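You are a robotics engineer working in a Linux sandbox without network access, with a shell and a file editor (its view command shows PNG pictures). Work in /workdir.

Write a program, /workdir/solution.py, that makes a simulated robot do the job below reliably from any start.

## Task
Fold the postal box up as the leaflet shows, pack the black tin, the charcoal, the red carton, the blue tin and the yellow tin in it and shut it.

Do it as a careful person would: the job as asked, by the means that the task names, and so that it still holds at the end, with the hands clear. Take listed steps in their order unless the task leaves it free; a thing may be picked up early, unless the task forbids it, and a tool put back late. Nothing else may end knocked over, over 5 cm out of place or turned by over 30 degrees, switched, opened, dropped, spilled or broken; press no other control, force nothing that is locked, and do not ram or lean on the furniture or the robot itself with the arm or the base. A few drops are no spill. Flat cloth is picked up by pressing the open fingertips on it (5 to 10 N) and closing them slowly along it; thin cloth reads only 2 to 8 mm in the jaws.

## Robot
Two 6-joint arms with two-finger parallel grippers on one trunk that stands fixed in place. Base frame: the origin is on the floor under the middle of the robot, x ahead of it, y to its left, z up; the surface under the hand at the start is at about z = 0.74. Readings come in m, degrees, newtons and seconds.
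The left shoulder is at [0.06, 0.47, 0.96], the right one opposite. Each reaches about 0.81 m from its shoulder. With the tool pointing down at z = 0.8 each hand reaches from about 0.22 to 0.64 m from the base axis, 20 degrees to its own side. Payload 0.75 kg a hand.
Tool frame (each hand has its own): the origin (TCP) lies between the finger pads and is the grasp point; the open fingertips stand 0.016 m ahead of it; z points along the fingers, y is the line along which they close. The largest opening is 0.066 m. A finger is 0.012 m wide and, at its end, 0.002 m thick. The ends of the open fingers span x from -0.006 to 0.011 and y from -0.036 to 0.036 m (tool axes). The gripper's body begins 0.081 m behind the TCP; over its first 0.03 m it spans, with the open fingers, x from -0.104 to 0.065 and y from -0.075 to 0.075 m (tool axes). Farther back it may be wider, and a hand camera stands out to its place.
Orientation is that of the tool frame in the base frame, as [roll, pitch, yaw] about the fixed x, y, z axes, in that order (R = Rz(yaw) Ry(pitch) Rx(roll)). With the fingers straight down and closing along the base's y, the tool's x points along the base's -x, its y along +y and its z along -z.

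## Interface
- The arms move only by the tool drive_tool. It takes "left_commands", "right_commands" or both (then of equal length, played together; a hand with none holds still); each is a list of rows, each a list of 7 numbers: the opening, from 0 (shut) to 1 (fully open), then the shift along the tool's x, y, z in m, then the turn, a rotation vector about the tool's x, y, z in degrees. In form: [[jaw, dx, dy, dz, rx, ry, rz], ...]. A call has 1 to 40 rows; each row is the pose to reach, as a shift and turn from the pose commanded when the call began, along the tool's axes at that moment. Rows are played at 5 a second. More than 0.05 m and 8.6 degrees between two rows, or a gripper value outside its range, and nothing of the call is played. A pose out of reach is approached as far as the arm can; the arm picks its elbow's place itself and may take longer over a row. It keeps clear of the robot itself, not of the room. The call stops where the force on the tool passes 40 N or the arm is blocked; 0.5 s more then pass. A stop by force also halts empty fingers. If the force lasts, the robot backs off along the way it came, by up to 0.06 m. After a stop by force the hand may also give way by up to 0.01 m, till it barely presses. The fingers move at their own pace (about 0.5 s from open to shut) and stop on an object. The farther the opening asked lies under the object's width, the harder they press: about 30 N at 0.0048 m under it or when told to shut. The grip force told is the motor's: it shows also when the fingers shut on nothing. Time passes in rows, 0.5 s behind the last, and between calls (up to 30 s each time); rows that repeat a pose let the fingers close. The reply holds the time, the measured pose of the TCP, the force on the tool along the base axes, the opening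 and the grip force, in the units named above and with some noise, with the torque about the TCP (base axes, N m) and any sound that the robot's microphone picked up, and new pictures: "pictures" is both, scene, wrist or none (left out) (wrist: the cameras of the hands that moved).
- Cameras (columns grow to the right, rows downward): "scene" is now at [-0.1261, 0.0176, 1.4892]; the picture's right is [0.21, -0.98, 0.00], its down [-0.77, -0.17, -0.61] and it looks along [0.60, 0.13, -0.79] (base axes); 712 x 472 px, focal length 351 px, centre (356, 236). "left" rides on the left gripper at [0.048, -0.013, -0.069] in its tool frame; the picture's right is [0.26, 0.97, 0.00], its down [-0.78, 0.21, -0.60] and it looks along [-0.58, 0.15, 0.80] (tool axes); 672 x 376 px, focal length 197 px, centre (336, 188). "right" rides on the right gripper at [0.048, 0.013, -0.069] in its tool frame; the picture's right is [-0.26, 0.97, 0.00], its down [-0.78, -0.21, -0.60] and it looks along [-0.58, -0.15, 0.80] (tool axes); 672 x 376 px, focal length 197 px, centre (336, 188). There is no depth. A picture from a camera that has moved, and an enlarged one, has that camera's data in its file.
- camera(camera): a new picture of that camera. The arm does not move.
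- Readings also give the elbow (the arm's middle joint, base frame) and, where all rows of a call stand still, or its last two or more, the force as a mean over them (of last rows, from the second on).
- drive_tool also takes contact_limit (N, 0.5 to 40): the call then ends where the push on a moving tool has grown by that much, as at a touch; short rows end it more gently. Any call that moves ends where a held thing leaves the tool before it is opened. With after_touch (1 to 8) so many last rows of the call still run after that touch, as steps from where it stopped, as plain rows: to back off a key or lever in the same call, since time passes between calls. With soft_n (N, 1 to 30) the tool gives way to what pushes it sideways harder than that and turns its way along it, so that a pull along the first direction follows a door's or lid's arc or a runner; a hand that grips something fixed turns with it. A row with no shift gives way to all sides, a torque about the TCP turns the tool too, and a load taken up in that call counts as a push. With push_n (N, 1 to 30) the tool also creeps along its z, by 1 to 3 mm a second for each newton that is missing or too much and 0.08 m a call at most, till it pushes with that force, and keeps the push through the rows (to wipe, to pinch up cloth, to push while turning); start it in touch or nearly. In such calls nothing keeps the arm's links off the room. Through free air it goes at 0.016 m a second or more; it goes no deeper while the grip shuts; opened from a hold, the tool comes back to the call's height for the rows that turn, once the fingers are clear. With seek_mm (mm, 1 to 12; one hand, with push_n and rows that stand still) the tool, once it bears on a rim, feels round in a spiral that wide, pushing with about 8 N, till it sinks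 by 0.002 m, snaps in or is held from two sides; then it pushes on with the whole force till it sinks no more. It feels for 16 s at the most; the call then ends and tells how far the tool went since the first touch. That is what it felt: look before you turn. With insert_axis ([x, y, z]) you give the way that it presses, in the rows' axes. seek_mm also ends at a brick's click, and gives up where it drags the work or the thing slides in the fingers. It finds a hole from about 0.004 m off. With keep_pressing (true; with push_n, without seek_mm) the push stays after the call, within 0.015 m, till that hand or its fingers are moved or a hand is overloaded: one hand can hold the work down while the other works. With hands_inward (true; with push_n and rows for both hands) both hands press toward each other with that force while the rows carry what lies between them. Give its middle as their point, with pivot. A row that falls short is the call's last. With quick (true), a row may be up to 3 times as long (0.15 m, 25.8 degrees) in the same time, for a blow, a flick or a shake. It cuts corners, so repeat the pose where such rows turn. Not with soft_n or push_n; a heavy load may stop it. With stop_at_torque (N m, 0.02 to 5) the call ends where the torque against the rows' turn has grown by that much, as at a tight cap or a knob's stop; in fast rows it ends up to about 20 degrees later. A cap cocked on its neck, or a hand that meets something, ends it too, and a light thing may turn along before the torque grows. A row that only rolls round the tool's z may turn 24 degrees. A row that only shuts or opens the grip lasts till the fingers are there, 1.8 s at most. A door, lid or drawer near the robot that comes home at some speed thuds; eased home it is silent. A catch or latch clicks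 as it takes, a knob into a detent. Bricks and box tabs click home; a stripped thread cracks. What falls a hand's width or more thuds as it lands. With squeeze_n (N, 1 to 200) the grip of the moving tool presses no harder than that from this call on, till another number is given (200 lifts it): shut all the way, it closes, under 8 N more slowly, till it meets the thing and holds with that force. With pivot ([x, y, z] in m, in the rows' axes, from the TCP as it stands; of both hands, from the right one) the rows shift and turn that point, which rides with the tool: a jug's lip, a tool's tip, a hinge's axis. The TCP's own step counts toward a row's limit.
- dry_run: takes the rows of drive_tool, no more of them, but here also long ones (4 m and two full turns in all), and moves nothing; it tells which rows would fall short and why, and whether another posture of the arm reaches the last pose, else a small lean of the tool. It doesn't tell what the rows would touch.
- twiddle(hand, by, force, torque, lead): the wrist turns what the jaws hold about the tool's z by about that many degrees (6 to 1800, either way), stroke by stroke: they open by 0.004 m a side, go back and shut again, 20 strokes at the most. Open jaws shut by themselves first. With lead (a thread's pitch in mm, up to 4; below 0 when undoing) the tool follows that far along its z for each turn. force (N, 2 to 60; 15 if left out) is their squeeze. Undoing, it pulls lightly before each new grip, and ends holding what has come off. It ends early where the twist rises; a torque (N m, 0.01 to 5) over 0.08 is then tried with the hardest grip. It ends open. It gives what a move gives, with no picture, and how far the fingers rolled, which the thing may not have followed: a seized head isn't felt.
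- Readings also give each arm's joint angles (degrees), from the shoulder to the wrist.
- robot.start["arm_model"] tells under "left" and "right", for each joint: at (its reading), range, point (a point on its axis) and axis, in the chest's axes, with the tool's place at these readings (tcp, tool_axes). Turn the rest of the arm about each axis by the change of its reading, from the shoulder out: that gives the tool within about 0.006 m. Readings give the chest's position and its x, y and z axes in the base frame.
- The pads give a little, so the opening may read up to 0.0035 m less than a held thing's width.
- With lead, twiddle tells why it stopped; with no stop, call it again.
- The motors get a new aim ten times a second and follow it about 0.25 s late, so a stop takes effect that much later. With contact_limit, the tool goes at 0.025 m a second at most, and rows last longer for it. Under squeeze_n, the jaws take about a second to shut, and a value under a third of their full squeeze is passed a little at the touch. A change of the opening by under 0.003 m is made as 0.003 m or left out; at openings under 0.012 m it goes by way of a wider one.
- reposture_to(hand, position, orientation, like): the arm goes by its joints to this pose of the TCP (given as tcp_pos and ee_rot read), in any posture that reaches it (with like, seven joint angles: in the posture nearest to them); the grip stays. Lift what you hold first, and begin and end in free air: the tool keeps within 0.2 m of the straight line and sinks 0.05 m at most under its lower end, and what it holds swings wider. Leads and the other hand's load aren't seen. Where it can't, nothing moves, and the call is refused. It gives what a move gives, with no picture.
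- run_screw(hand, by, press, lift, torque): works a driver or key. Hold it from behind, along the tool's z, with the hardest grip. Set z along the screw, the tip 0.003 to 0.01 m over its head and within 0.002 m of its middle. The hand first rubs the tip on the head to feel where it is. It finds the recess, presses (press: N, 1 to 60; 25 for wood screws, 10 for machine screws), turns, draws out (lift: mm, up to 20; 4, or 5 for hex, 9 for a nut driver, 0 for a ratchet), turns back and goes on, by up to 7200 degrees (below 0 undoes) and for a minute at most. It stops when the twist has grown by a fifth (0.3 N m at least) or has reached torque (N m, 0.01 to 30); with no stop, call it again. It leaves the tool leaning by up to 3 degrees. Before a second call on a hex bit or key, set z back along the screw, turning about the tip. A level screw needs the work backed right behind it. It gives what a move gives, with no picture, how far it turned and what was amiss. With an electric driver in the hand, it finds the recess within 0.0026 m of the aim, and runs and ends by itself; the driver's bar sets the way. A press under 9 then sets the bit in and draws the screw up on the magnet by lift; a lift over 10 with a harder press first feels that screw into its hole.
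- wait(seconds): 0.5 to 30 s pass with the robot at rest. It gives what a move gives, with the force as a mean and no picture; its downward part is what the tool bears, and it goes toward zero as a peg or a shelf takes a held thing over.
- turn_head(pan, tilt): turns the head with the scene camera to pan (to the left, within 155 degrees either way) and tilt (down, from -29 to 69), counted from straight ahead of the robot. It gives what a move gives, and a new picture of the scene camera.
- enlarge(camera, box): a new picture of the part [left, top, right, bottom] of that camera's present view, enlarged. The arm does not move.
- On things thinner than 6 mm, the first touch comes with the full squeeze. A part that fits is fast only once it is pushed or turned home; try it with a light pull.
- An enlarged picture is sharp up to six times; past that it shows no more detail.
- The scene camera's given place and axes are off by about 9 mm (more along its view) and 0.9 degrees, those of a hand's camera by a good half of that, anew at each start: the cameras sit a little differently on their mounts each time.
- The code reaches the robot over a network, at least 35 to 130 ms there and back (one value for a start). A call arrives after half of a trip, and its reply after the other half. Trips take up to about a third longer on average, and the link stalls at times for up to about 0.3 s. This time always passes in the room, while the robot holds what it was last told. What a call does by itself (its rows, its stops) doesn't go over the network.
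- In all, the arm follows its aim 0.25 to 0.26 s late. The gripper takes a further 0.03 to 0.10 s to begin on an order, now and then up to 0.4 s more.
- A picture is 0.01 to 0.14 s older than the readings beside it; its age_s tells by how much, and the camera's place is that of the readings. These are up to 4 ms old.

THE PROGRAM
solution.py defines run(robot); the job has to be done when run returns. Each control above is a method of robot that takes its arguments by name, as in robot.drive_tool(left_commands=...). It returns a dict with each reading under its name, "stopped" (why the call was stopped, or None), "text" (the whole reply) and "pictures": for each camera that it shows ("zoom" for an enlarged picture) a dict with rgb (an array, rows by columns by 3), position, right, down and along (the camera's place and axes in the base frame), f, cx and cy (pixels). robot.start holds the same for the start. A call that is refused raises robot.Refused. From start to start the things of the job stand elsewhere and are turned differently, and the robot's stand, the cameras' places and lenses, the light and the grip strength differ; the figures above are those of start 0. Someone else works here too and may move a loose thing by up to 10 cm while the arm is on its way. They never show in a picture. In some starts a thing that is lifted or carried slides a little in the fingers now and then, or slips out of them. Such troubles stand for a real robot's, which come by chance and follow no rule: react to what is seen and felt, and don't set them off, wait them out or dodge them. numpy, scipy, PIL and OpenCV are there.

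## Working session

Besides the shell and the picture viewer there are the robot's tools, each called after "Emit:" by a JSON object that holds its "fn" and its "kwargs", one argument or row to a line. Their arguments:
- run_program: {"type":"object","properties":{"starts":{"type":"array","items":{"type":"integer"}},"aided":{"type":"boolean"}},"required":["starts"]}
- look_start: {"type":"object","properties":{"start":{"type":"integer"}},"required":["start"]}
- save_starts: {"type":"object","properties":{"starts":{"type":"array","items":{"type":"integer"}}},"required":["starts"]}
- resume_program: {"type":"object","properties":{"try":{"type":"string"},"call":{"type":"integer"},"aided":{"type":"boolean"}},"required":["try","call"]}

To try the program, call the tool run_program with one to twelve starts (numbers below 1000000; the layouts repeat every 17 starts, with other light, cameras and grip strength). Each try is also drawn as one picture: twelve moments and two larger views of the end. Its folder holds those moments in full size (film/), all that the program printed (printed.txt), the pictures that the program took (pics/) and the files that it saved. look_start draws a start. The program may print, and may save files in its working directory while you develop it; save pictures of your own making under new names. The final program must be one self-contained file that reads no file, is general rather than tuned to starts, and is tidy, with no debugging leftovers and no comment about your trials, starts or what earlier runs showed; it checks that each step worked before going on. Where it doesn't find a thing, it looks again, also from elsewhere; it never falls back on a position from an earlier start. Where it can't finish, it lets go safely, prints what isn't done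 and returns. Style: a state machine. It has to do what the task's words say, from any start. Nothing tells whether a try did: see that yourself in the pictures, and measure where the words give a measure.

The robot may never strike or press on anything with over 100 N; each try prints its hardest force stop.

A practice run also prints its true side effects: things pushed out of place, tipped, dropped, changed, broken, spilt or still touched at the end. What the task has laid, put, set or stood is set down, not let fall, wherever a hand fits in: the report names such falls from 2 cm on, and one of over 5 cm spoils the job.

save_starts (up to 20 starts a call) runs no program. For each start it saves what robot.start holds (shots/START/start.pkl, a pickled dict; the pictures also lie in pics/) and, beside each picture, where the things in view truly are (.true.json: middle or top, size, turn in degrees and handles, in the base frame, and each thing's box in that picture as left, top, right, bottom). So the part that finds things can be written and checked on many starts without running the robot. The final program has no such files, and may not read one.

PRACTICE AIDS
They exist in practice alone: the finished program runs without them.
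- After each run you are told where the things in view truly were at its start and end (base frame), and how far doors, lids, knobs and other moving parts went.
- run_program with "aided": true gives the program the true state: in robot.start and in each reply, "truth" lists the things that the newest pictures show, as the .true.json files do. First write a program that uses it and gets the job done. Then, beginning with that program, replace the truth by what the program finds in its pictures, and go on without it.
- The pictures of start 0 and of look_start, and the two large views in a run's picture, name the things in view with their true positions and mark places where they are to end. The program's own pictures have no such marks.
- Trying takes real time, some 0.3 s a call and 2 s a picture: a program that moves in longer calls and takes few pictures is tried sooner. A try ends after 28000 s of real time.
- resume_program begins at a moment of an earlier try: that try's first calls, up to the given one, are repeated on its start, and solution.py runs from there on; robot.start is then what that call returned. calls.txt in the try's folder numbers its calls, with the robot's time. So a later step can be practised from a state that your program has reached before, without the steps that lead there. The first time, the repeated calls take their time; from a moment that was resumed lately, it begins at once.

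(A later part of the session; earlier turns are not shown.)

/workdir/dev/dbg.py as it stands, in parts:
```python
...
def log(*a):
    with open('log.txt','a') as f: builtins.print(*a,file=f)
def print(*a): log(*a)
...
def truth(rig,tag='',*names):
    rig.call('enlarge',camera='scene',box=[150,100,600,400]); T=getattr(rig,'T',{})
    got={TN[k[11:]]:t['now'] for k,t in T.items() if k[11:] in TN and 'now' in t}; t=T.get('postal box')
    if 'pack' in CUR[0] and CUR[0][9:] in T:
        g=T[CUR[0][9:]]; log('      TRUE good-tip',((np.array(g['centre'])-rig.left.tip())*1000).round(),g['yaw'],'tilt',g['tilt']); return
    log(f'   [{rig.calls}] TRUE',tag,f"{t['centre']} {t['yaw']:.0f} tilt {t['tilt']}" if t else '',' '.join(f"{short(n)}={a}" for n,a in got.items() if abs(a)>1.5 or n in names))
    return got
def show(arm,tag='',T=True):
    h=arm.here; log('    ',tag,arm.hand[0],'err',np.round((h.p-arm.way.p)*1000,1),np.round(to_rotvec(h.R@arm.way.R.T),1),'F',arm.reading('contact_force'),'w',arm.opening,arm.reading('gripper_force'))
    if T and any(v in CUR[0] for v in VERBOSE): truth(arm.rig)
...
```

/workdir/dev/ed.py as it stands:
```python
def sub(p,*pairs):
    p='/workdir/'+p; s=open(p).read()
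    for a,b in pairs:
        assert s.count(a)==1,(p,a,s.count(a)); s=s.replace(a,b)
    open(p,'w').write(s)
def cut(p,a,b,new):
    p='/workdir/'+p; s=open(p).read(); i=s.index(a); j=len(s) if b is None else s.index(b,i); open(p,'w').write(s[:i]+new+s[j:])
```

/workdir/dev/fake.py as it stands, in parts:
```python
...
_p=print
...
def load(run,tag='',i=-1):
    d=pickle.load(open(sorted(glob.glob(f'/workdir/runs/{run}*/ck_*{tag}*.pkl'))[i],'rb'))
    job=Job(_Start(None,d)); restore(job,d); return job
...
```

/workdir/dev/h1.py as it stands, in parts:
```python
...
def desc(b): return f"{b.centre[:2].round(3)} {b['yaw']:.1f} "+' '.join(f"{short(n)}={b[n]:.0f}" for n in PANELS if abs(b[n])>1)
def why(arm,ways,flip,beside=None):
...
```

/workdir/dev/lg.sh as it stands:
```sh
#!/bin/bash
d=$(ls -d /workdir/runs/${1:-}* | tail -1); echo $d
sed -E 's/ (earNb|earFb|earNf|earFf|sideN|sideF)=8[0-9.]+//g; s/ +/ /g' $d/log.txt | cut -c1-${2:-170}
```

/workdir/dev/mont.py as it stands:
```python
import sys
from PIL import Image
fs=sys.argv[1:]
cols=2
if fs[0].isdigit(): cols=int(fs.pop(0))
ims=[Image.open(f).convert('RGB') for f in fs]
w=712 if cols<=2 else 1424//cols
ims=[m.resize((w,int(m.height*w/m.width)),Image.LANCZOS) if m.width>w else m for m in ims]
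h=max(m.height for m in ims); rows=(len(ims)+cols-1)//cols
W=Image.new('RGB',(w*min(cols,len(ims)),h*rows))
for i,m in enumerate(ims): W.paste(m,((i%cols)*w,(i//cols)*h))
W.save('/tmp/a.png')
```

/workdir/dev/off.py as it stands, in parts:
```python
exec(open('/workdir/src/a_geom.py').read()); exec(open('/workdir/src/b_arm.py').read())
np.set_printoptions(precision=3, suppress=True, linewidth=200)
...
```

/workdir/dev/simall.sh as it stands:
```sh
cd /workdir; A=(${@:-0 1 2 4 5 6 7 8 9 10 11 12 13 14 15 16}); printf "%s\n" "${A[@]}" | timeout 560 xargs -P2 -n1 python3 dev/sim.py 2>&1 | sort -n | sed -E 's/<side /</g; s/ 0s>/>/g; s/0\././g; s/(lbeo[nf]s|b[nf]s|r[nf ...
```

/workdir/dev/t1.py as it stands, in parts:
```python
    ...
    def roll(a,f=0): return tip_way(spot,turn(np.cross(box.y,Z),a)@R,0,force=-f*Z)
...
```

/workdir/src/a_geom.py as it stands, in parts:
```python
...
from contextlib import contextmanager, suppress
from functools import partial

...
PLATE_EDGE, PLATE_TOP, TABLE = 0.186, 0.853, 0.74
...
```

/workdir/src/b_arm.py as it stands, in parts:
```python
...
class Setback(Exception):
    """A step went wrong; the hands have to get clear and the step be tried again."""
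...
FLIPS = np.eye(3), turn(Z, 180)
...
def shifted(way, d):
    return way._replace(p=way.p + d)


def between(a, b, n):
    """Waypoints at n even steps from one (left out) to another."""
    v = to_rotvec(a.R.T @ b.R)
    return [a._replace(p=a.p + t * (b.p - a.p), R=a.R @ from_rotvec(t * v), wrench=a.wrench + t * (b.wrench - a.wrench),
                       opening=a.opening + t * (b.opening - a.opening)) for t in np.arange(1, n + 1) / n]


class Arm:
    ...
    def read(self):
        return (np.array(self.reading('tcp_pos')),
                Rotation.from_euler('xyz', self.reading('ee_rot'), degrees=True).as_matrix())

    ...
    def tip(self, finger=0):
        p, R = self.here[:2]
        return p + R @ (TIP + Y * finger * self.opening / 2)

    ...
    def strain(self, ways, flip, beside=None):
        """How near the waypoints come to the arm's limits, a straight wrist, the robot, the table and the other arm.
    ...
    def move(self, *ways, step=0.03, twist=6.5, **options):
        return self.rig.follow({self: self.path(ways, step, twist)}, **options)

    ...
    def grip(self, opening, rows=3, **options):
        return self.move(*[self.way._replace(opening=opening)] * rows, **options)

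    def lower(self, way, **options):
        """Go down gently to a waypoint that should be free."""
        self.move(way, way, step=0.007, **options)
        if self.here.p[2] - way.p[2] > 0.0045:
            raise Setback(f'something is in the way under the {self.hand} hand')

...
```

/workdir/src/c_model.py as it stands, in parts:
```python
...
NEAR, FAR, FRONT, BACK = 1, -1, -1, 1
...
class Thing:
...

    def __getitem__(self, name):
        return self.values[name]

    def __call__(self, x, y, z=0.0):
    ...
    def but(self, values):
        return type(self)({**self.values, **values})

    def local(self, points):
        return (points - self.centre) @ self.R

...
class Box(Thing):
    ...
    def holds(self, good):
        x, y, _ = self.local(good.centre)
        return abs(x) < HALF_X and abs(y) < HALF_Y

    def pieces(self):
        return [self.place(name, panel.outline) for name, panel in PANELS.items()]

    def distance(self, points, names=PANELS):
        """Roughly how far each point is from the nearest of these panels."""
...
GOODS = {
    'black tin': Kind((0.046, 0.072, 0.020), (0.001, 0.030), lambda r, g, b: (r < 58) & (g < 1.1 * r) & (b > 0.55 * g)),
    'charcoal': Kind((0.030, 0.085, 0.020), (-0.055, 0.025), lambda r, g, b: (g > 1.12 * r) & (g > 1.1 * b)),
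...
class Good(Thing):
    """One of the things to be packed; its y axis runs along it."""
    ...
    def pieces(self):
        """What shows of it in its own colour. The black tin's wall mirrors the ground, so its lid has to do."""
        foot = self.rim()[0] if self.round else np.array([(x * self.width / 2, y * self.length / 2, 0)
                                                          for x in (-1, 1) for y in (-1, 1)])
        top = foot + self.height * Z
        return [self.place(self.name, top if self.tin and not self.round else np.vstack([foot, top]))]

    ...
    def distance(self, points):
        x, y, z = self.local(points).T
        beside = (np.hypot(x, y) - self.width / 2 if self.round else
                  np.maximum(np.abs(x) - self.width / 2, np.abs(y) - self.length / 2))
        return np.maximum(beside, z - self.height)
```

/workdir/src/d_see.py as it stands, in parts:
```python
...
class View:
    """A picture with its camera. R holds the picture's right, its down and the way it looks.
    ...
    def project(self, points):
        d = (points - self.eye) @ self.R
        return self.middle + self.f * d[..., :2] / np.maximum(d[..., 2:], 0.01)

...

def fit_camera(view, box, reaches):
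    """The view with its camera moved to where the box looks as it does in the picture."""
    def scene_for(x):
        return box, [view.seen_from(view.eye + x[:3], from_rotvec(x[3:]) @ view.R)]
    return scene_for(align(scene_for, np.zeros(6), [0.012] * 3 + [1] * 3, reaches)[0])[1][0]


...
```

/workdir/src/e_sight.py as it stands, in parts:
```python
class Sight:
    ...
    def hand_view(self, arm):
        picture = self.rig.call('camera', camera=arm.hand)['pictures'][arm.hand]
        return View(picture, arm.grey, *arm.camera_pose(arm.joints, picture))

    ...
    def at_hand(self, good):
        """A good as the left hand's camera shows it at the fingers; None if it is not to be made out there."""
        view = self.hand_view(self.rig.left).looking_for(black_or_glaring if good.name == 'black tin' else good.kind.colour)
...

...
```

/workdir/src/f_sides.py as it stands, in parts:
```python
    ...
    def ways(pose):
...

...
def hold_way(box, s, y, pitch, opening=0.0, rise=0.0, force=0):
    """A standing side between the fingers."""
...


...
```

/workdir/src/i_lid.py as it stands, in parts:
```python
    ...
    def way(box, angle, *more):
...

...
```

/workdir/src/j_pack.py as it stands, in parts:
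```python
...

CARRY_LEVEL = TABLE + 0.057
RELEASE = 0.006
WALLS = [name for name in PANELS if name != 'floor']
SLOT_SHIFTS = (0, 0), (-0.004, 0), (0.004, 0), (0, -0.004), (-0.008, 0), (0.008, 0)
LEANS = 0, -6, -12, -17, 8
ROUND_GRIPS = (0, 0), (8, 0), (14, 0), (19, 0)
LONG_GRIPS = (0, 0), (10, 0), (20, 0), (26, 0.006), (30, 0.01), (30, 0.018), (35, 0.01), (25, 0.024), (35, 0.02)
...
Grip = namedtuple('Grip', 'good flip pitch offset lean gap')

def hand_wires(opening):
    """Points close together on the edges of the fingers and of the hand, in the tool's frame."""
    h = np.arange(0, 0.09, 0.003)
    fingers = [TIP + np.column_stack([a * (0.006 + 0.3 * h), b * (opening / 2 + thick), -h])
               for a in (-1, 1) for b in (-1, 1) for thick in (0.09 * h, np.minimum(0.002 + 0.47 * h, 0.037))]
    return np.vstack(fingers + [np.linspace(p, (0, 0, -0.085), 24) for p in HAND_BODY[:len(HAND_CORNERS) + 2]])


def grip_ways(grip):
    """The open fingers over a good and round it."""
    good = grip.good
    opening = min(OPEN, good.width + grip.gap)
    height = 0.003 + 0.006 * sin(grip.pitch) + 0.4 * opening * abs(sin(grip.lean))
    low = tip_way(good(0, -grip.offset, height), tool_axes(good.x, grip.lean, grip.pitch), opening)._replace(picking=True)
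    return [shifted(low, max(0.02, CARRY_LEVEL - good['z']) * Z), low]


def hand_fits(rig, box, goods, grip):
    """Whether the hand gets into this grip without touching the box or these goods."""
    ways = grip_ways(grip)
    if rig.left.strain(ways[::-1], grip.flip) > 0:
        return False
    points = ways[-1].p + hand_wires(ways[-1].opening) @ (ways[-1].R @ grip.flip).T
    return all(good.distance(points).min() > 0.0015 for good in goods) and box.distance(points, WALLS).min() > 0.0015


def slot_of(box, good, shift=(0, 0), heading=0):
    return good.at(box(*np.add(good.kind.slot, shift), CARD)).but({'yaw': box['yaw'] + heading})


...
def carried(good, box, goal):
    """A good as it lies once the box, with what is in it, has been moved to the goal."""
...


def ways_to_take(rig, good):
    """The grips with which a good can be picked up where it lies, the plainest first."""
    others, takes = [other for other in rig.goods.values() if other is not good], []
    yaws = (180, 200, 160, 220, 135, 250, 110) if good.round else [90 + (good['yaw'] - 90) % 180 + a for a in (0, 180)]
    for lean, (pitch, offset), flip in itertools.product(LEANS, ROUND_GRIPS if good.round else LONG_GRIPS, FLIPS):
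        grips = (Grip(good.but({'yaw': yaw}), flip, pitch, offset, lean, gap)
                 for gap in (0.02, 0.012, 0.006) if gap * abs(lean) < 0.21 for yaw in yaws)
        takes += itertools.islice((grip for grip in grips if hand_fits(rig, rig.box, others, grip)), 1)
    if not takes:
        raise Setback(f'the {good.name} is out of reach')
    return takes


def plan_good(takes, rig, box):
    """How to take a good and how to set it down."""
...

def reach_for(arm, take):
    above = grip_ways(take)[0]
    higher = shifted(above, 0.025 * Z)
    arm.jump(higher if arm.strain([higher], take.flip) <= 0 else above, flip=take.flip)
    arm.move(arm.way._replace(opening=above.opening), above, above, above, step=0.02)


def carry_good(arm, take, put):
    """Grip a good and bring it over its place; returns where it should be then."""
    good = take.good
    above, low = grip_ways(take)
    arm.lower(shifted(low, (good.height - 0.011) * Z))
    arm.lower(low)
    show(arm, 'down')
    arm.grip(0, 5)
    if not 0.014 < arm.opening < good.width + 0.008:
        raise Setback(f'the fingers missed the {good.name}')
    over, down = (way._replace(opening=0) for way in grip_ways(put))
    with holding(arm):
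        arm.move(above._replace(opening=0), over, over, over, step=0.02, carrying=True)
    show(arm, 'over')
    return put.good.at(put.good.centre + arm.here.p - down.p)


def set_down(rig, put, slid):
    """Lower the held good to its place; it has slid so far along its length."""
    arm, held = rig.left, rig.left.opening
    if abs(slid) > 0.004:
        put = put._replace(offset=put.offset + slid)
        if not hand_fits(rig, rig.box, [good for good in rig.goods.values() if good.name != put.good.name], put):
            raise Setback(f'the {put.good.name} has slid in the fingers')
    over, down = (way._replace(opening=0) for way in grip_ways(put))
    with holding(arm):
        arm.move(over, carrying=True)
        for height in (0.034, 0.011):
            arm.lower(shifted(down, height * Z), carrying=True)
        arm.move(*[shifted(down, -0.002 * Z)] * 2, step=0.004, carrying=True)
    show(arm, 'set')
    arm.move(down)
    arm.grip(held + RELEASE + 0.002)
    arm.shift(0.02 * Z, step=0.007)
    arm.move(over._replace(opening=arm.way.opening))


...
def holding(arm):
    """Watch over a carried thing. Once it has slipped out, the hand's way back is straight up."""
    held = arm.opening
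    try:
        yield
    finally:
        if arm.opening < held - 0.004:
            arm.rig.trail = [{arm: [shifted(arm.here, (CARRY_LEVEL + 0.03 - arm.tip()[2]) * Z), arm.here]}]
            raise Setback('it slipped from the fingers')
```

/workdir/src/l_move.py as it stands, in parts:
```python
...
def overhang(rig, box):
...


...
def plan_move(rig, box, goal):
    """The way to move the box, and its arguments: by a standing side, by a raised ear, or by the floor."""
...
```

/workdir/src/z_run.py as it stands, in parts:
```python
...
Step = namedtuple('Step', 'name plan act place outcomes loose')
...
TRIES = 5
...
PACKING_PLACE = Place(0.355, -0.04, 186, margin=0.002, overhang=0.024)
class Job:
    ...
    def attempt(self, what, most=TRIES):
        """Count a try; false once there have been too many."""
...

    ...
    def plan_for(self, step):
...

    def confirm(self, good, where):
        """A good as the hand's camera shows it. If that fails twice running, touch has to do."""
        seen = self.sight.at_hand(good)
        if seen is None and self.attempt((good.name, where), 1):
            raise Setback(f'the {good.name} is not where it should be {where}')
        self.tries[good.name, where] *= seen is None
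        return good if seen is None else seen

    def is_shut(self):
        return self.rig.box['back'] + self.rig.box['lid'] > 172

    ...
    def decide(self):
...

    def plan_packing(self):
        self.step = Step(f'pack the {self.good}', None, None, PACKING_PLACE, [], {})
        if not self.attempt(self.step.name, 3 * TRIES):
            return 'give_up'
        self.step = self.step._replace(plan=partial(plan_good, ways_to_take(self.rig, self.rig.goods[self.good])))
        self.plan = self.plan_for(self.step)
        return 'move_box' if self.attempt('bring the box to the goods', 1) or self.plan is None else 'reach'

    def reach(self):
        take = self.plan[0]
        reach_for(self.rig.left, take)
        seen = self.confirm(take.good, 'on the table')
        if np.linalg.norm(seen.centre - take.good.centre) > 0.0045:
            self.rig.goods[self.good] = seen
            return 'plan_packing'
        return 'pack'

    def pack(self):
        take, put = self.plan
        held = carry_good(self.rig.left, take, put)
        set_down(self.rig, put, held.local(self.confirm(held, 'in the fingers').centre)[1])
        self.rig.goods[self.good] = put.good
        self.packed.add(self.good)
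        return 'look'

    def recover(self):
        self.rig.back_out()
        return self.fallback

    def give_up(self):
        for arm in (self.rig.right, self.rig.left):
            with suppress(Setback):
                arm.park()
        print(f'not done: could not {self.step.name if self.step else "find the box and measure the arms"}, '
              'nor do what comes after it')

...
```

```bash
cd /workdir && for s in 36 46 59; do echo "== $s"; grep -E 'at hand|TRUE good|== pack|SETBACK|TEXT|in box' runs/087_start$s/log.txt | sed -E 's/ +/ /g; s/\[.state.*//; s/TRUE good-tip/T/; s/== pack pack the//' | awk '/^\[[0-9]+\] [a-z]/ {printf "\n"} {printf "%s;", $0}' | cut -c1-330 | sed -n 2,11p; echo; done
```

```text
== 36

== 46

== 59
```

```bash
cd /workdir && cat > dev/pk.sh <<'E'
for d in /workdir/runs/$1*; do echo "== $d"; grep -E 'at hand|TRUE good|== reach|SETBACK|in box' $d/log.txt | sed -n '/== reach/,$p' | sed -E "s/ +/ /g; s/\['.*//; s/TRUE good-tip/T/; s/== reach pack the//; s/at hand/H/; s/\. / /g; s/\.\]/]/g; s/\[ /[/g; s/ tilt 0//; s/err.*//" | awk '/^\[[0-9]+\]/ {printf "\n"} / in box/ {k=$1 $2; if (seen[k]==$0) next; seen[k]=$0} {printf "%s;", $0}' | cut -c1-${2:-300}; echo; done
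E
bash dev/pk.sh 087_start36;  bash dev/pk.sh 087_start46; bash dev/pk.sh 087_start59 | head -8
```

```text
== /workdir/runs/087_start36

[454]  black tin; H 0.8 [3.4 -2.9 0 ] 0;
[457]  black tin; H 0.8 [-0.1 0 0 ] 0; T [12 10 7] -84.0; T [9 6 7] -83.0 tilt 1; H 0.68 [1.5 -0.9 0 ] 1; T [9 6 7] -84.0; black tin in box [-1 30 3] yaw 1 ;
[479]  charcoal; H 0.89 [0.5 -0.4 0 ] 0; T [9 -14 7] -91.0; T [11 -17 8] -84.0 tilt 4; H 0.47 [0.6 18.6 0 ] 3; T [11 -17 8] -84.0 tilt 4; charcoal in box [-56 6 3] yaw 1 ;
[501]  charcoal; H 0.89 [-0.5 0.1 0 ] -1; T [11 -11 4] -84.0; T [10 -11 5] -85.0 tilt 1; H 0.48 [0.5 19.9 0 ] 1; T [10 -11 5] -85.0 tilt 2; black tin in box [-0 31 3] yaw 1 ; charcoal in box [-55 6 3] yaw -1 ;
[523]  charcoal; H 0.87 [-0.3 0 0 ] 0; T [11 -17 5] -85.0; T [10 -16 5] -85.0 tilt 1; H 0.5 [-0.4 34.3 0 ] 2; SETBACK the charcoal has slid in the fingers ; charcoal in box [-56 7 3] yaw 1 ;
[543]  charcoal; H 0.67 [-0.6 0.3 0 ] -1; T [11 -0 1] -84.0; T [9 -1 2] -86.0 tilt 1; H 0.56 [0.2 -2.7 0 ] -1; T [9 -2 1] -85.0 tilt 2; black tin in box [0 31 3] yaw 1 ; charcoal in box [-55 25 3] yaw 0 ;
[565]  red carton; H 0.89 [1 -0.7 0 ] 1; T [10 11 4] -98.0; SETBACK it slipped from the fingers ; charcoal in box [-56 25 3] yaw -0 ;
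[579]  red carton; H 0.89 [1 -0.5 0 ] 1; T [7 11 2] -99.0; T [9 6 3] -85.0 tilt 3; H 0.8 [-1 0.5 0 ] 0; T [8 7 3] -85.0; red carton in box [54 29 3] yaw 0 ;
[601]  blue tin; H 0.81 [-1.7 0.2 0 ] 0; T [8 11 7] -91.0; T [9 9 9] -86.0 tilt 1; H 0.59 [0.4 -0.6 0 ] 0; T [8 9 8] -86.0; charcoal in box [-55 25 3] yaw 1 ; blue tin in box [-6 -40 3] yaw 0 ;
[623]  yellow tin; H 0.81 [-1.7 0.8 0 ] 0; T [8 10 3] -91.0; T [8 8 4] -86.0 tilt 5; H 0.73 [-1.8 1.1 0 ] 0; T [8 7 4] -87.0 tilt 4; black tin in box [0 33 3] yaw 1 ; blue tin in box [-6 -40 3] yaw -0 ; yellow tin in box [47 -37 3] yaw -0 ;

== /workdir/runs/087_start46

[442]  black tin; H 0.8 [3.2 -2.5 0 ] -1; T [12 6 7] -76.0; T [11 4 7] -84.0; H 0.72 [1.4 -4.6 0 ] 0; SETBACK the black tin has slid in the fingers ;
[462]  black tin; H 0.75 [0.8 -2.1 0 ] 0; T [13 5 6] -76.0; T [11 3 8] -84.0; H 0.72 [1.7 -4.2 0 ] 0; SETBACK the black tin has slid in the fingers ;
[482]  black tin; H 0.72 [0.4 -2.2 0 ] 0; T [13 6 8] -76.0; T [11 4 9] -84.0; H 0.7 [2.2 -5.4 0 ] 0; SETBACK the black tin has slid in the fingers ;
[502]  black tin; H 0.76 [3.1 -2.1 0 ] 0; T [13 5 8] -76.0; T [11 4 9] -84.0; H 0.71 [1.9 -5.1 0 ] 0; SETBACK the black tin has slid in the fingers ;
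[522]  black tin; H 0.8 [3.1 -2.3 0 ] -1; T [13 5 8] -75.0; T [12 3 8] -84.0; H 0.72 [1.7 -4.3 0 ] 0; SETBACK the black tin has slid in the fingers ;
[542]  black tin; H 0.8 [3 -2.1 0 ] -1; T [11 6 6] -75.0; T [11 5 7] -85.0 tilt 1; H 0.71 [1 -4.7 0 ] 0; SETBACK the black tin has slid in the fingers ;
[562]  black tin; H 0.8 [3 -2 0] -1; T [13 5 7] -75.0; T [11 3 7] -84.0 tilt 1; H 0.72 [1.2 -3.8 0 ] 0; T [11 4 7] -85.0; black tin in box [-1 30 3] yaw 0 ;
[584]  charcoal; H 0.89 [0.3 -1.9 0 ] 0; T [17 -19 7] -83.0; T [16 -17 -14] -78.0 tilt 36; H 0.34 [-1.6 28.3 0 ] 0; SETBACK the charcoal is not where it should be in the fingers ; black tin in box [-9 24 3] yaw -1 ; SETBACK there is no room for the next fold ; SETBACK there is no room for the next f

== /workdir/runs/087_start59

[463]  black tin; H 0.63 [0.4 -0.4 0 ] 0; T [2 -11 5] -83.0; T [-1 -12 4] -90.0 tilt 1; H 0.39 [0.1 0.6 0 ] -2; SETBACK the black tin is not where it should be in the fingers ;
[483]  black tin; H 0.69 [0.6 -0.4 0 ] 0; T [2 -9 5] -84.0; T [-2 -11 6] -91.0 tilt 1; H 0.38 [-0 0.7 0 ] -3; T [-1 -12 5] -91.0; black tin in box [0 26 3] yaw -1 ;
[505]  charcoal; H 0.89 [1.4 -1.8 0 ] 0; T [2 -9 4] -91.0; T [-0 -11 4] -89.0 tilt 1; H 0.5 [1.9 -4.4 0 ] 1; SETBACK the charcoal has slid in the fingers ; black tin in box [0 27 3] yaw -1 ;
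[525]  charcoal; H 0.89 [1.3 -2 0 ] 0; T [-0 -9 3] -90.0; T [-1 -11 4] -90.0; H 0.5 [2.1 -4.8 0 ] 0; SETBACK the charcoal has slid in the fingers ;
[545]  charcoal; H 0.89 [1.4 -1.9 0 ] 0; T [-0 -9 4] -90.0; T [-1 -11 4] -89.0 tilt 1; H 0.5 [1.7 -5.6 0 ] 0; SETBACK the charcoal has slid in the fingers ;
[565]  charcoal; H 0.89 [1.4 -2.2 0 ] 0; T [-1 -7 3] -91.0; T [-0 -9 3] -90.0 tilt 1; H 0.51 [3.6 23 0 ] -3; SETBACK the charcoal has slid in the fingers ;
```

```bash
cd /workdir && bash dev/lg.sh 087_start46 200 | sed -n '/^\[579\]/,$p' | head -30; ls runs/087_start46/pics | tail -12; python3 dev/mont.py 2 $(ls runs/087_start46/pics/*left.png | tail -2) $(ls runs/087_start46/pics/*zoom.png | tail -8 | sed -n '1p;4p')
```

```text
658_zoom.json
658_zoom.png
659_scene.json
659_scene.png
660_zoom.json
660_zoom.png
661_zoom.json
661_zoom.png
664_zoom.json
664_zoom.png
665_zoom.json
665_zoom.png
```

View /tmp/a.png

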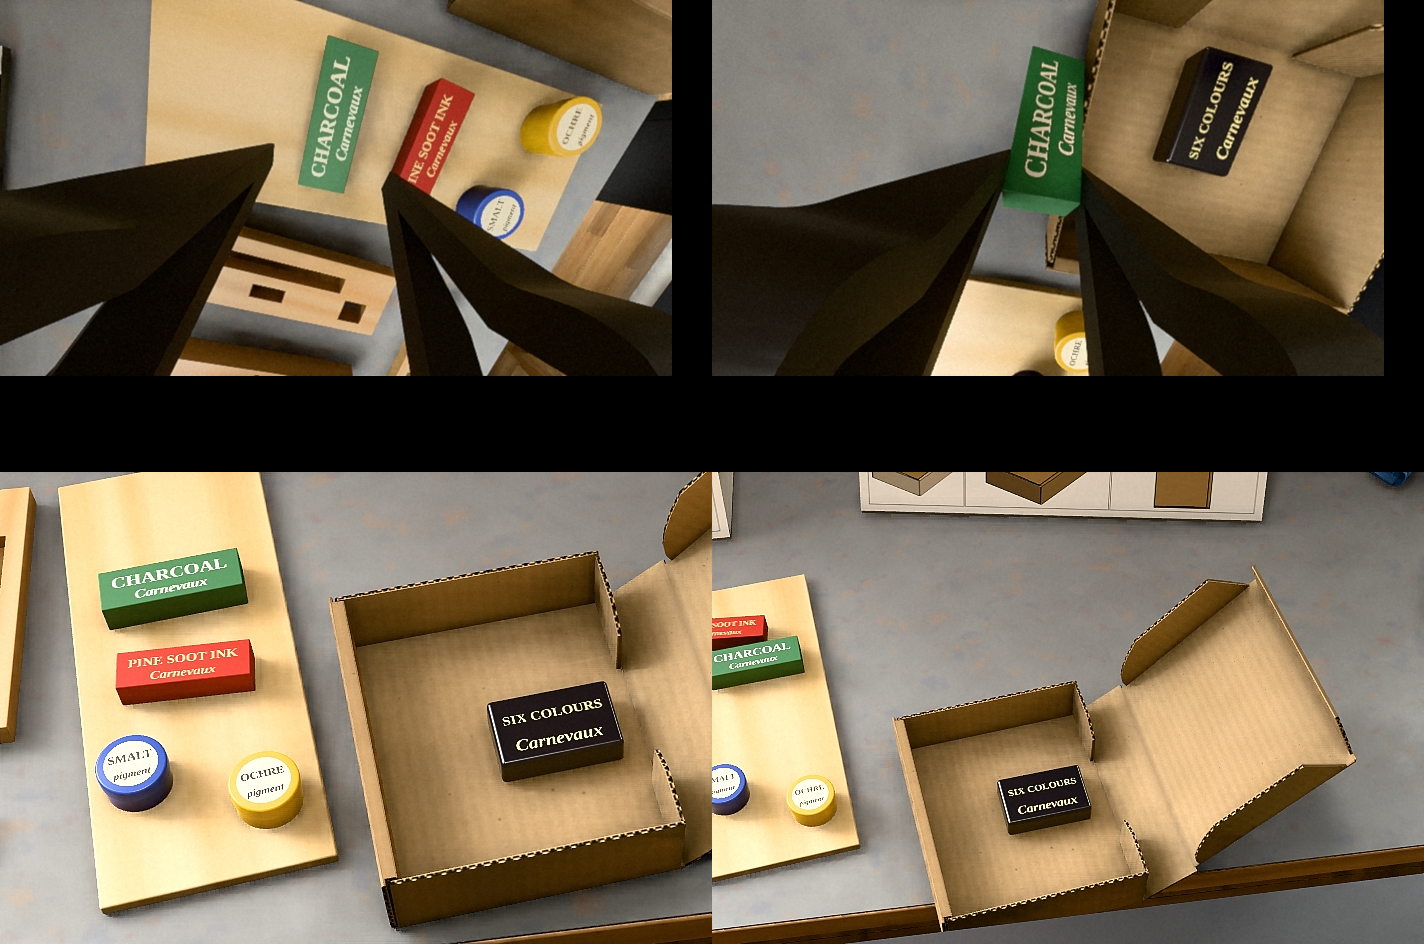

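```bash
cd /workdir && cat > dev/w4.py <<'E'
exec(open('/workdir/dev/h1.py').read())
job=load('087_start46','decide',-1); rig=job.rig; _p(desc(rig.box),rig.table.edge,overhang(rig,rig.box))
for g in rig.goods.values(): _p(g.name,g.centre,round(g['yaw']))
takes=ways_to_take(rig,rig.goods['charcoal']); _p(len(takes),[(int(t.flip[0,0]<0),t.pitch,t.offset,t.lean,t.gap,round(t.good['yaw'])) for t in takes][:12])
goal=rig.box.but({'x':0.355,'y':-0.05,'yaw':186})
try: _p(plan_good(takes,rig,goal)[0][2:])
except Setback as e: _p(e)
try: _p(plan_move(rig,rig.box,goal))
except Setback as e: _p(e)
for s,y,pitch in itertools.product((NEAR,FAR),(0.03,-0.03),(0,15,30)):
    _p(s,y,pitch,[why(rig.right,[hold_way(b,s,y,pitch,rise=h) for b in (rig.box,goal) for h in (0,0.065)],f) for f in FLIPS])
job=load('087_start46','decide',-2); rig=job.rig; _p(desc(rig.box))
takes=ways_to_take(rig,rig.goods['charcoal']); _p(plan_good(takes,rig,rig.box)[0][2:])
for t in takes[:30]:
    if t.offset<0.011 and t.lean==0:
      for more in (0,-5,-10):
        put=t._replace(good=slot_of(rig.box,t.good),lean=t.lean+more,gap=RELEASE); ways=grip_ways(put); pts=ways[-1].p+hand_wires(ways[-1].opening)@(ways[-1].R@put.flip).T
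        _p(int(t.flip[0,0]<0),t.pitch,t.offset,t.lean,more,why(rig.left,ways[::-1],t.flip),round(rig.box.distance(pts,WALLS).min()*1000,1),round(rig.goods['black tin'].distance(pts).min()*1000,1))
E
python3 dev/w4.py
```

```text
[ 0.304 -0.076] 187.2 front=90 top=90 inner=92 back=39 lid=7 flap=76 sideN=92 earNf=86 earNb=90 wingN=88 sideF=89 earFf=93 earFb=90 wingF=89 0.24000000000000013 0.04235716099774897
black tin [ 0.315 -0.099  0.743] 186
charcoal [0.491 0.14  0.748] 187
red carton [0.533 0.17  0.748] 185
blue tin [0.354 0.163 0.748] 180
yellow tin [0.333 0.091 0.748] 181
49 [(0, 0, 0, 0, 0.006, 187), (1, 0, 0, 0, 0.012, 367), (0, 10, 0, 0, 0.012, 187), (1, 10, 0, 0, 0.012, 367), (0, 20, 0, 0, 0.006, 187), (1, 20, 0, 0, 0.006, 187), (1, 26, 0.006, 0, 0.006, 187), (1, 30, 0.01, 0, 0.006, 187), (1, 30, 0.018, 0, 0.006, 187), (0, 25, 0.024, 0, 0.006, 187), (1, 25, 0.024, 0, 0.006, 187), (0, 0, 0, -6, 0.012, 187)]
the place of the charcoal is out of reach
(<function carry_by_side at 0x7f1cdc826d40>, -1, 0.03, 0)
1 0.03 0 ['plate=28@0', 'plate=28@0']
1 0.03 15 ['plate=26@0', 'plate=25@0']
1 0.03 30 ['plate=28@0', 'plate=27@0']
1 -0.03 0 ['plate=30@0', 'plate=30@0']
1 -0.03 15 ['plate=30@0', 'plate=31@0']
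1 -0.03 30 ['plate=31@0', 'plate=28@0']
-1 0.03 0 ['ok', 'ok']
-1 0.03 15 ['ok', 'ok']
-1 0.03 30 ['ok', 'ok']
-1 -0.03 0 ['lo2=24@2 hi1=8@2', 'lo2=24@3 hi1=5@2']
-1 -0.03 15 ['ok', 'ok']
-1 -0.03 30 ['ok', 'ok']
[ 0.303 -0.076] 187.2 front=90 top=90 inner=92 back=39 lid=7 flap=76 sideN=92 earNf=86 earNb=90 wingN=88 sideF=88 earFf=93 earFb=90 wingF=90Traceback (most recent call last):
  File "/workdir/dev/w4.py", line 13, in <module>
    takes=ways_to_take(rig,rig.goods['charcoal']); _p(plan_good(takes,rig,rig.box)[0][2:])
                                                      ~~~~~~~~~^^^^^^^^^^^^^^^^^^^
  File "/workdir/src/j_pack.py", line 85, in plan_good
    raise Setback(f'the place of the {good.name} is out of reach')
Setback: the place of the charcoal is out of reach
```

```bash
cd /workdir && sed -i "s/job=load('087_start46','decide',-2)/job=load('087_start46','decide',-3)/; 2,11d" dev/w4.py && python3 dev/w4.py; ls runs/087_start46/ck* | tail -4
```

```text
[ 0.354 -0.043] 185.7 front=88 top=90 inner=92 back=39 lid=8 flap=75 sideN=91 earNf=87 earNb=89 wingN=88 sideF=88 earFf=93 earFb=90 wingF=90
(20, 0, 0, 0.02)
0 0 0 0 0 lo2=24@0 hi1=10@0 2.1 4.0
0 0 0 0 -5 lo2=24@0 hi1=10@0 7.1 2.6
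0 0 0 0 -10 lo2=24@0 hi1=10@0 11.9 1.0
1 0 0 0 0 lo2=24@0 hi1=10@0 2.1 4.0
1 0 0 0 -5 lo2=24@0 hi1=10@0 7.1 2.6
1 0 0 0 -10 lo2=24@0 hi1=10@0 11.9 1.0
0 10 0 0 0 lo2=24@0 hi1=10@0 0.7 3.2
0 10 0 0 -5 lo2=18@1 hi1=4@0 5.7 1.7
0 10 0 0 -10 lo2=3@1 10.6 0.5
1 10 0 0 0 lo2=24@0 hi1=10@0 0.4 3.2
1 10 0 0 -5 lo2=24@0 hi1=10@0 5.4 1.8
1 10 0 0 -10 lo2=8@1 hi1=1@0 10.2 0.6
0 20 0 0 0 ok -0.8 3.1
0 20 0 0 -5 ok 3.6 1.6
0 20 0 0 -10 ok 8.6 -0.1
1 20 0 0 0 ok -0.9 1.8
1 20 0 0 -5 ok 2.8 0.5
1 20 0 0 -10 ok 7.7 -0.5
1 26 0.006 0 0 ok -1.0 1.8
1 26 0.006 0 -5 ok 1.0 1.8
1 26 0.006 0 -10 ok 5.7 1.7
1 30 0.01 0 0 ok -1.1 4.4
1 30 0.01 0 -5 ok -0.5 3.5
1 30 0.01 0 -10 ok 2.4 2.1
1 35 0.01 0 0 ok -1.3 4.7
1 35 0.01 0 -5 ok -1.1 3.6
1 35 0.01 0 -10 ok -0.5 2.1
runs/087_start46/ck_0561_decide.pkl
runs/087_start46/ck_0583_decide.pkl
runs/087_start46/ck_0605_decide.pkl
runs/087_start46/ck_0609_decide.pkl
```

```bash
cd /workdir && python3 - <<'E'
exec(open('dev/ed.py').read())
sub('src/d_see.py',("def fit_camera(",'''def sameness(before, after, good, reach=12):
    """How alike a held good looks in two pictures of the hand's camera, if it may shift by a few pixels."""
    def detail(view):
        shade = np.log(cv2.GaussianBlur(view.rgb, (0, 0), 1.5).sum(axis=2) + 60)
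        return shade - cv2.GaussianBlur(shade, (0, 0), 6)

    mask = np.zeros(before.mask.shape, np.uint8)
    cv2.fillConvexPoly(mask, cv2.convexHull(before.project(good.pieces()[0]).astype(np.int32)), 1)
    x, y, w, h = cv2.boundingRect(mask)
    pattern = (detail(before) * mask)[y:y + h, x:x + w]
    around = cv2.copyMakeBorder(detail(after), *[reach] * 4, cv2.BORDER_CONSTANT)[y:y + h + 2 * reach, x:x + w + 2 * reach]
    return cv2.matchTemplate(around, pattern, cv2.TM_CCORR_NORMED, mask=mask[y:y + h, x:x + w]).max()


def fit_camera('''))
E
cat > dev/w5.py <<'E'
exec(open('/workdir/dev/h1.py').read())
S=pickle.load(open(glob.glob(f'/workdir/runs/086*/shots.pkl')[0],'rb'))
for a,b in zip(S,S[1:]):
    if (a['tag'],b['tag'])!=('down','over'): continue
    g=Good(a['take'][0]); A=View(a['pic'],146,*a['pose']); B=View(b['pic'],146,*b['pose']); out=[]
    for d in (0,20,30,50):
        C=copy.copy(B); C.rgb=np.roll(B.rgb,(-d,d//4),(0,1)); out.append(sameness(A,C,g))
    _p(g.name,np.round(out,2))
E
python3 dev/w5.py
```

```text
black tin [0.77 0.22 0.18 0.14]
charcoal [0.54 0.53 0.47 0.37]
red carton [0.34 0.23 0.19 0.19]
blue tin [0.72 0.21 0.1  0.05]
yellow tin [0.44 0.27 0.17 0.1 ]
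```

```bash
cd /workdir && python3 - <<'E'
exec(open('dev/ed.py').read())
sub('src/j_pack.py',
("CARRY_LEVEL = TABLE + 0.057\n","CARRY_LEVEL = TABLE + 0.066\n"),
("SLOT_SHIFTS = (0, 0), (-0.004, 0), (0.004, 0), (0, -0.004), (-0.008, 0), (0.008, 0)\n","SLOT_SHIFTS = [(x, y) for x in (0, -0.002, 0.002, -0.004, 0.004, -0.007, 0.007) for y in (0, -0.004)]\n"),
('''    """The open fingers over a good and round it."""''','''    """The open fingers over a good and round it. A good that is held off its middle may swing down, so it goes higher."""'''),
("max(0.02, CARRY_LEVEL - good['z']) * Z), low]","(max(0.02, CARRY_LEVEL - good['z']) + 1.4 * grip.offset) * Z), low]"))
cut('src/j_pack.py','def hand_fits','def slot_of','''def hand_fits(box, goods, grip):
    """Whether there is room for the hand in this grip between the box's walls and these goods."""
    low = grip_ways(grip)[1]
    points = low.p + hand_wires(low.opening) @ (low.R @ grip.flip).T
    return all(good.distance(points).min() > 0.0015 for good in goods) and box.distance(points, WALLS).min() > 0.0015


''')
sub('src/j_pack.py',("def hand_wires(opening):","@cache\ndef hand_wires(opening):"))
sub('src/a_geom.py',("from functools import partial","from functools import cache, partial"))
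cut('src/j_pack.py','def ways_to_take','def reach_for','''def ways_to_take(rig, good, others):
    """The grips with which a good can be picked up where it lies."""
    yaws = (180, 200, 160, 220, 135, 250, 110) if good.round else [90 + (good['yaw'] - 90) % 180 + a for a in (0, 180)]
    for lean, (pitch, offset), flip in itertools.product(LEANS, ROUND_GRIPS if good.round else LONG_GRIPS, FLIPS):
        grips = (Grip(good.but({'yaw': yaw}), flip, pitch, offset, lean, gap)
                 for gap in (0.02, 0.012, 0.006) if gap * abs(lean) < 0.21 for yaw in yaws)
        yield from itertools.islice((grip for grip in grips if rig.left.strain(grip_ways(grip)[::-1], flip) <= 0
                                     and hand_fits(rig.box, others, grip)), 1)


def ways_to_pack(rig, good):
    """Pairs of grips that take a good and set it down among the others, the plainest first."""
    others, pairs = [other for other in rig.goods.values() if other is not good], []
    inside = [other for other in others if rig.box.holds(other)]
    changes = sorted((np.abs(shift).sum() / 0.003 + abs(lean) / 10 + abs(heading) / 15, shift, lean, heading)
                     for shift in SLOT_SHIFTS for lean in (0, -3, -5, 3)
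                     for heading in ((0, 15, 30, -15, -30) if good.round else (0,)))
    for take in ways_to_take(rig, good, others):
        awkward = take.offset / 0.003 + take.pitch / 15 + abs(take.lean) / 6 + (0.02 - take.gap) / 0.005
        puts = ((cost, take._replace(good=slot_of(rig.box, good, shift, heading), lean=take.lean + lean, gap=RELEASE))
                for cost, shift, lean, heading in changes)
        pairs += itertools.islice(((awkward + cost, take, put) for cost, put in puts if hand_fits(rig.box, inside, put)), 4)
    return [pair[1:] for pair in sorted(pairs, key=lambda pair: pair[0])]


def plan_good(pairs, rig, box):
    for take, put in pairs:
        put = put._replace(good=carried(put.good, rig.box, box))
        above, (over, down) = grip_ways(take)[0], grip_ways(put)
        if all(rig.left.strain(ways, take.flip) <= 0 for ways in ([down], [above, *between(above, over, 6)])):
            return take, put
    raise Setback('a place in the box is out of reach')


''')
cut('src/j_pack.py','def carry_good','    over, down = (way._replace(opening=0) for way in grip_ways(put))\n    with holding(arm):\n        arm.move(over, carrying','''def grip_good(arm, take):
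    good, low = take.good, grip_ways(take)[1]
    arm.lower(shifted(low, (good.height - 0.011) * Z))
    arm.lower(low)
    arm.grip(0, 5)
    show(arm, 'gripped')
    if not 0.014 < arm.opening < good.width + 0.008:
        raise Setback(f'the fingers missed the {good.name}')


def carry_good(arm, take, put):
    above, over = (grip_ways(grip)[0]._replace(opening=0) for grip in (take, put))
    with holding(arm):
        arm.move(above, over, over, over, step=0.02, carrying=True)
    show(arm, 'over')


def set_down(arm, put):
    held = arm.opening
''')
sub('src/j_pack.py',("        arm.move(over, carrying=True)\n",""),
("shifted(arm.here, (CARRY_LEVEL + 0.03 - arm.tip()[2]) * Z)","shifted(arm.here, max(0, CARRY_LEVEL + 0.03 - arm.tip()[2]) * Z)"))
cut('src/z_run.py','    def confirm','    def is_shut','''    def doubt(self, what, in_doubt):
        """Stop for what the hand's camera shows. If it shows the same a third time running, touch has to decide."""
        self.tries[what] *= in_doubt
        if in_doubt and self.attempt(what, 2):
            raise Setback(what)

    def stray(self):
        """The packed good that lies farthest off its place, if that may keep the fingers from the next one's."""
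        box = self.rig.box
        offsets = {name: abs(box.local(good.centre)[0] - good.kind.slot[0])
                   for name, good in self.rig.goods.items() if name in self.packed}
        name = max(offsets, key=offsets.get, default=None)
        return name if name and offsets[name] > 0.004 and self.attempt(('set again', name), 1) else None

''')
cut('src/z_run.py','    def plan_packing','    def recover','''    def plan_packing(self):
        pairs = ways_to_pack(self.rig, self.rig.goods[self.good])
        self.step = Step(f'pack the {self.good}', partial(plan_good, pairs), None, PACKING_PLACE, [], {})
        if not self.attempt(self.step.name, 3 * TRIES):
            return 'give_up'
        self.plan = self.plan_for(self.step)
        if self.plan is None and (stray := self.stray()):
            self.packed.remove(stray)
            return 'check_goods'
        return 'move_box' if self.attempt('bring the box to the goods', 1) or self.plan is None else 'reach'

    def reach(self):
        take = self.plan[0]
        reach_for(self.rig.left, take)
        seen = self.sight.at_hand(take.good)
        self.doubt(f'the {self.good} is not where it was', seen is None)
        if seen and (np.abs(take.good.local(seen.centre)[:2]) > (0.001 + 0.3 * take.gap, 0.006)).any():
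            self.rig.goods[self.good] = seen
            return 'plan_packing'
        return 'pack'

    def pack(self):
        arm, (take, put) = self.rig.left, self.plan
        grip_good(arm, take)
        before = self.sight.hand_view(arm)
        carry_good(arm, take, put)
        same = sameness(before, self.sight.hand_view(arm), take.good)
        print('     at hand same', round(same, 2), take[2:], put.lean)  # dev
        self.doubt(f'the {self.good} has slid in the fingers', same < 0.3)
        set_down(arm, put)
        self.rig.goods[self.good] = put.good
        self.packed.add(self.good)
        return 'look'

''')
sub('src/c_model.py',("(0.001, 0.030)","(0.002, 0.030)"))
sub('src/c_model.py',("    def __getitem__(self, name):\n        return self.values[name]\n","    def __getitem__(self, name):\n        return self.values[name]\n"))
E
sed -i "s/if seen and (/if seen is not None and (/" src/z_run.py; bash dev/simall.sh 0 4 5 8 9 11 12 | sed -E 's/^([0-9]+) edge [.0-9]+ ([0-9]+s).*pth/\1 \2/'
```

```text
0 18s <.355 -.044 186 1s> pbt(0,10,0,0/0) pc(0,20,0,0/-5) prc(0,10,0,0/0) pbt(0,0,0,0/0) pyt(0,0,0,0/0) sl DONE
4 16s <.355 -.068 186 1s> pbt(0,20,0,0/0) pc(0,20,0,0/-5) prc(0,10,0,-6/-3) pbt(0,0,0,0/0) pyt(0,0,0,0/0) sl DONE
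5 16s <.355 -.076 180 1s> pbt(0,20,0,0/0) pc(1,26,6,-6/-9) prc(0,10,0,-6/-3) pbt(0,0,0,0/-5) pyt(0,0,0,0/0) sl DONE
8 17s <.380 -.100 180 1s> pbt(0,20,0,-17/-20) pc(0,35,10,-6/-11) prc(1,26,6,8/8) pbt(0,14,0,0/0) pyt(0,8,0,0/0) <.405 -.108 180> sl DONE
9 19s <.355 -.124 186 1s> pbt(1,30,10,-6/-6) pc(0,35,20,-6/-11) prc(1,26,6,8/8) pbt(0,14,0,0/0) pyt(0,8,0,0/0) sl DONE
11 17s <.355 -.060 186 1s> pbt(0,20,0,0/0) pc(0,20,0,0/-5) prc(0,10,0,0/0) pbt(0,0,0,0/0) pyt(0,0,0,0/0) sl DONE
12 16s <.355 -.044 186 1s> pbt(0,20,0,0/0) pc(0,20,0,0/-5) prc(0,10,0,0/0) pbt(0,0,0,0/0) pyt(0,0,0,0/0) sl DONE
```

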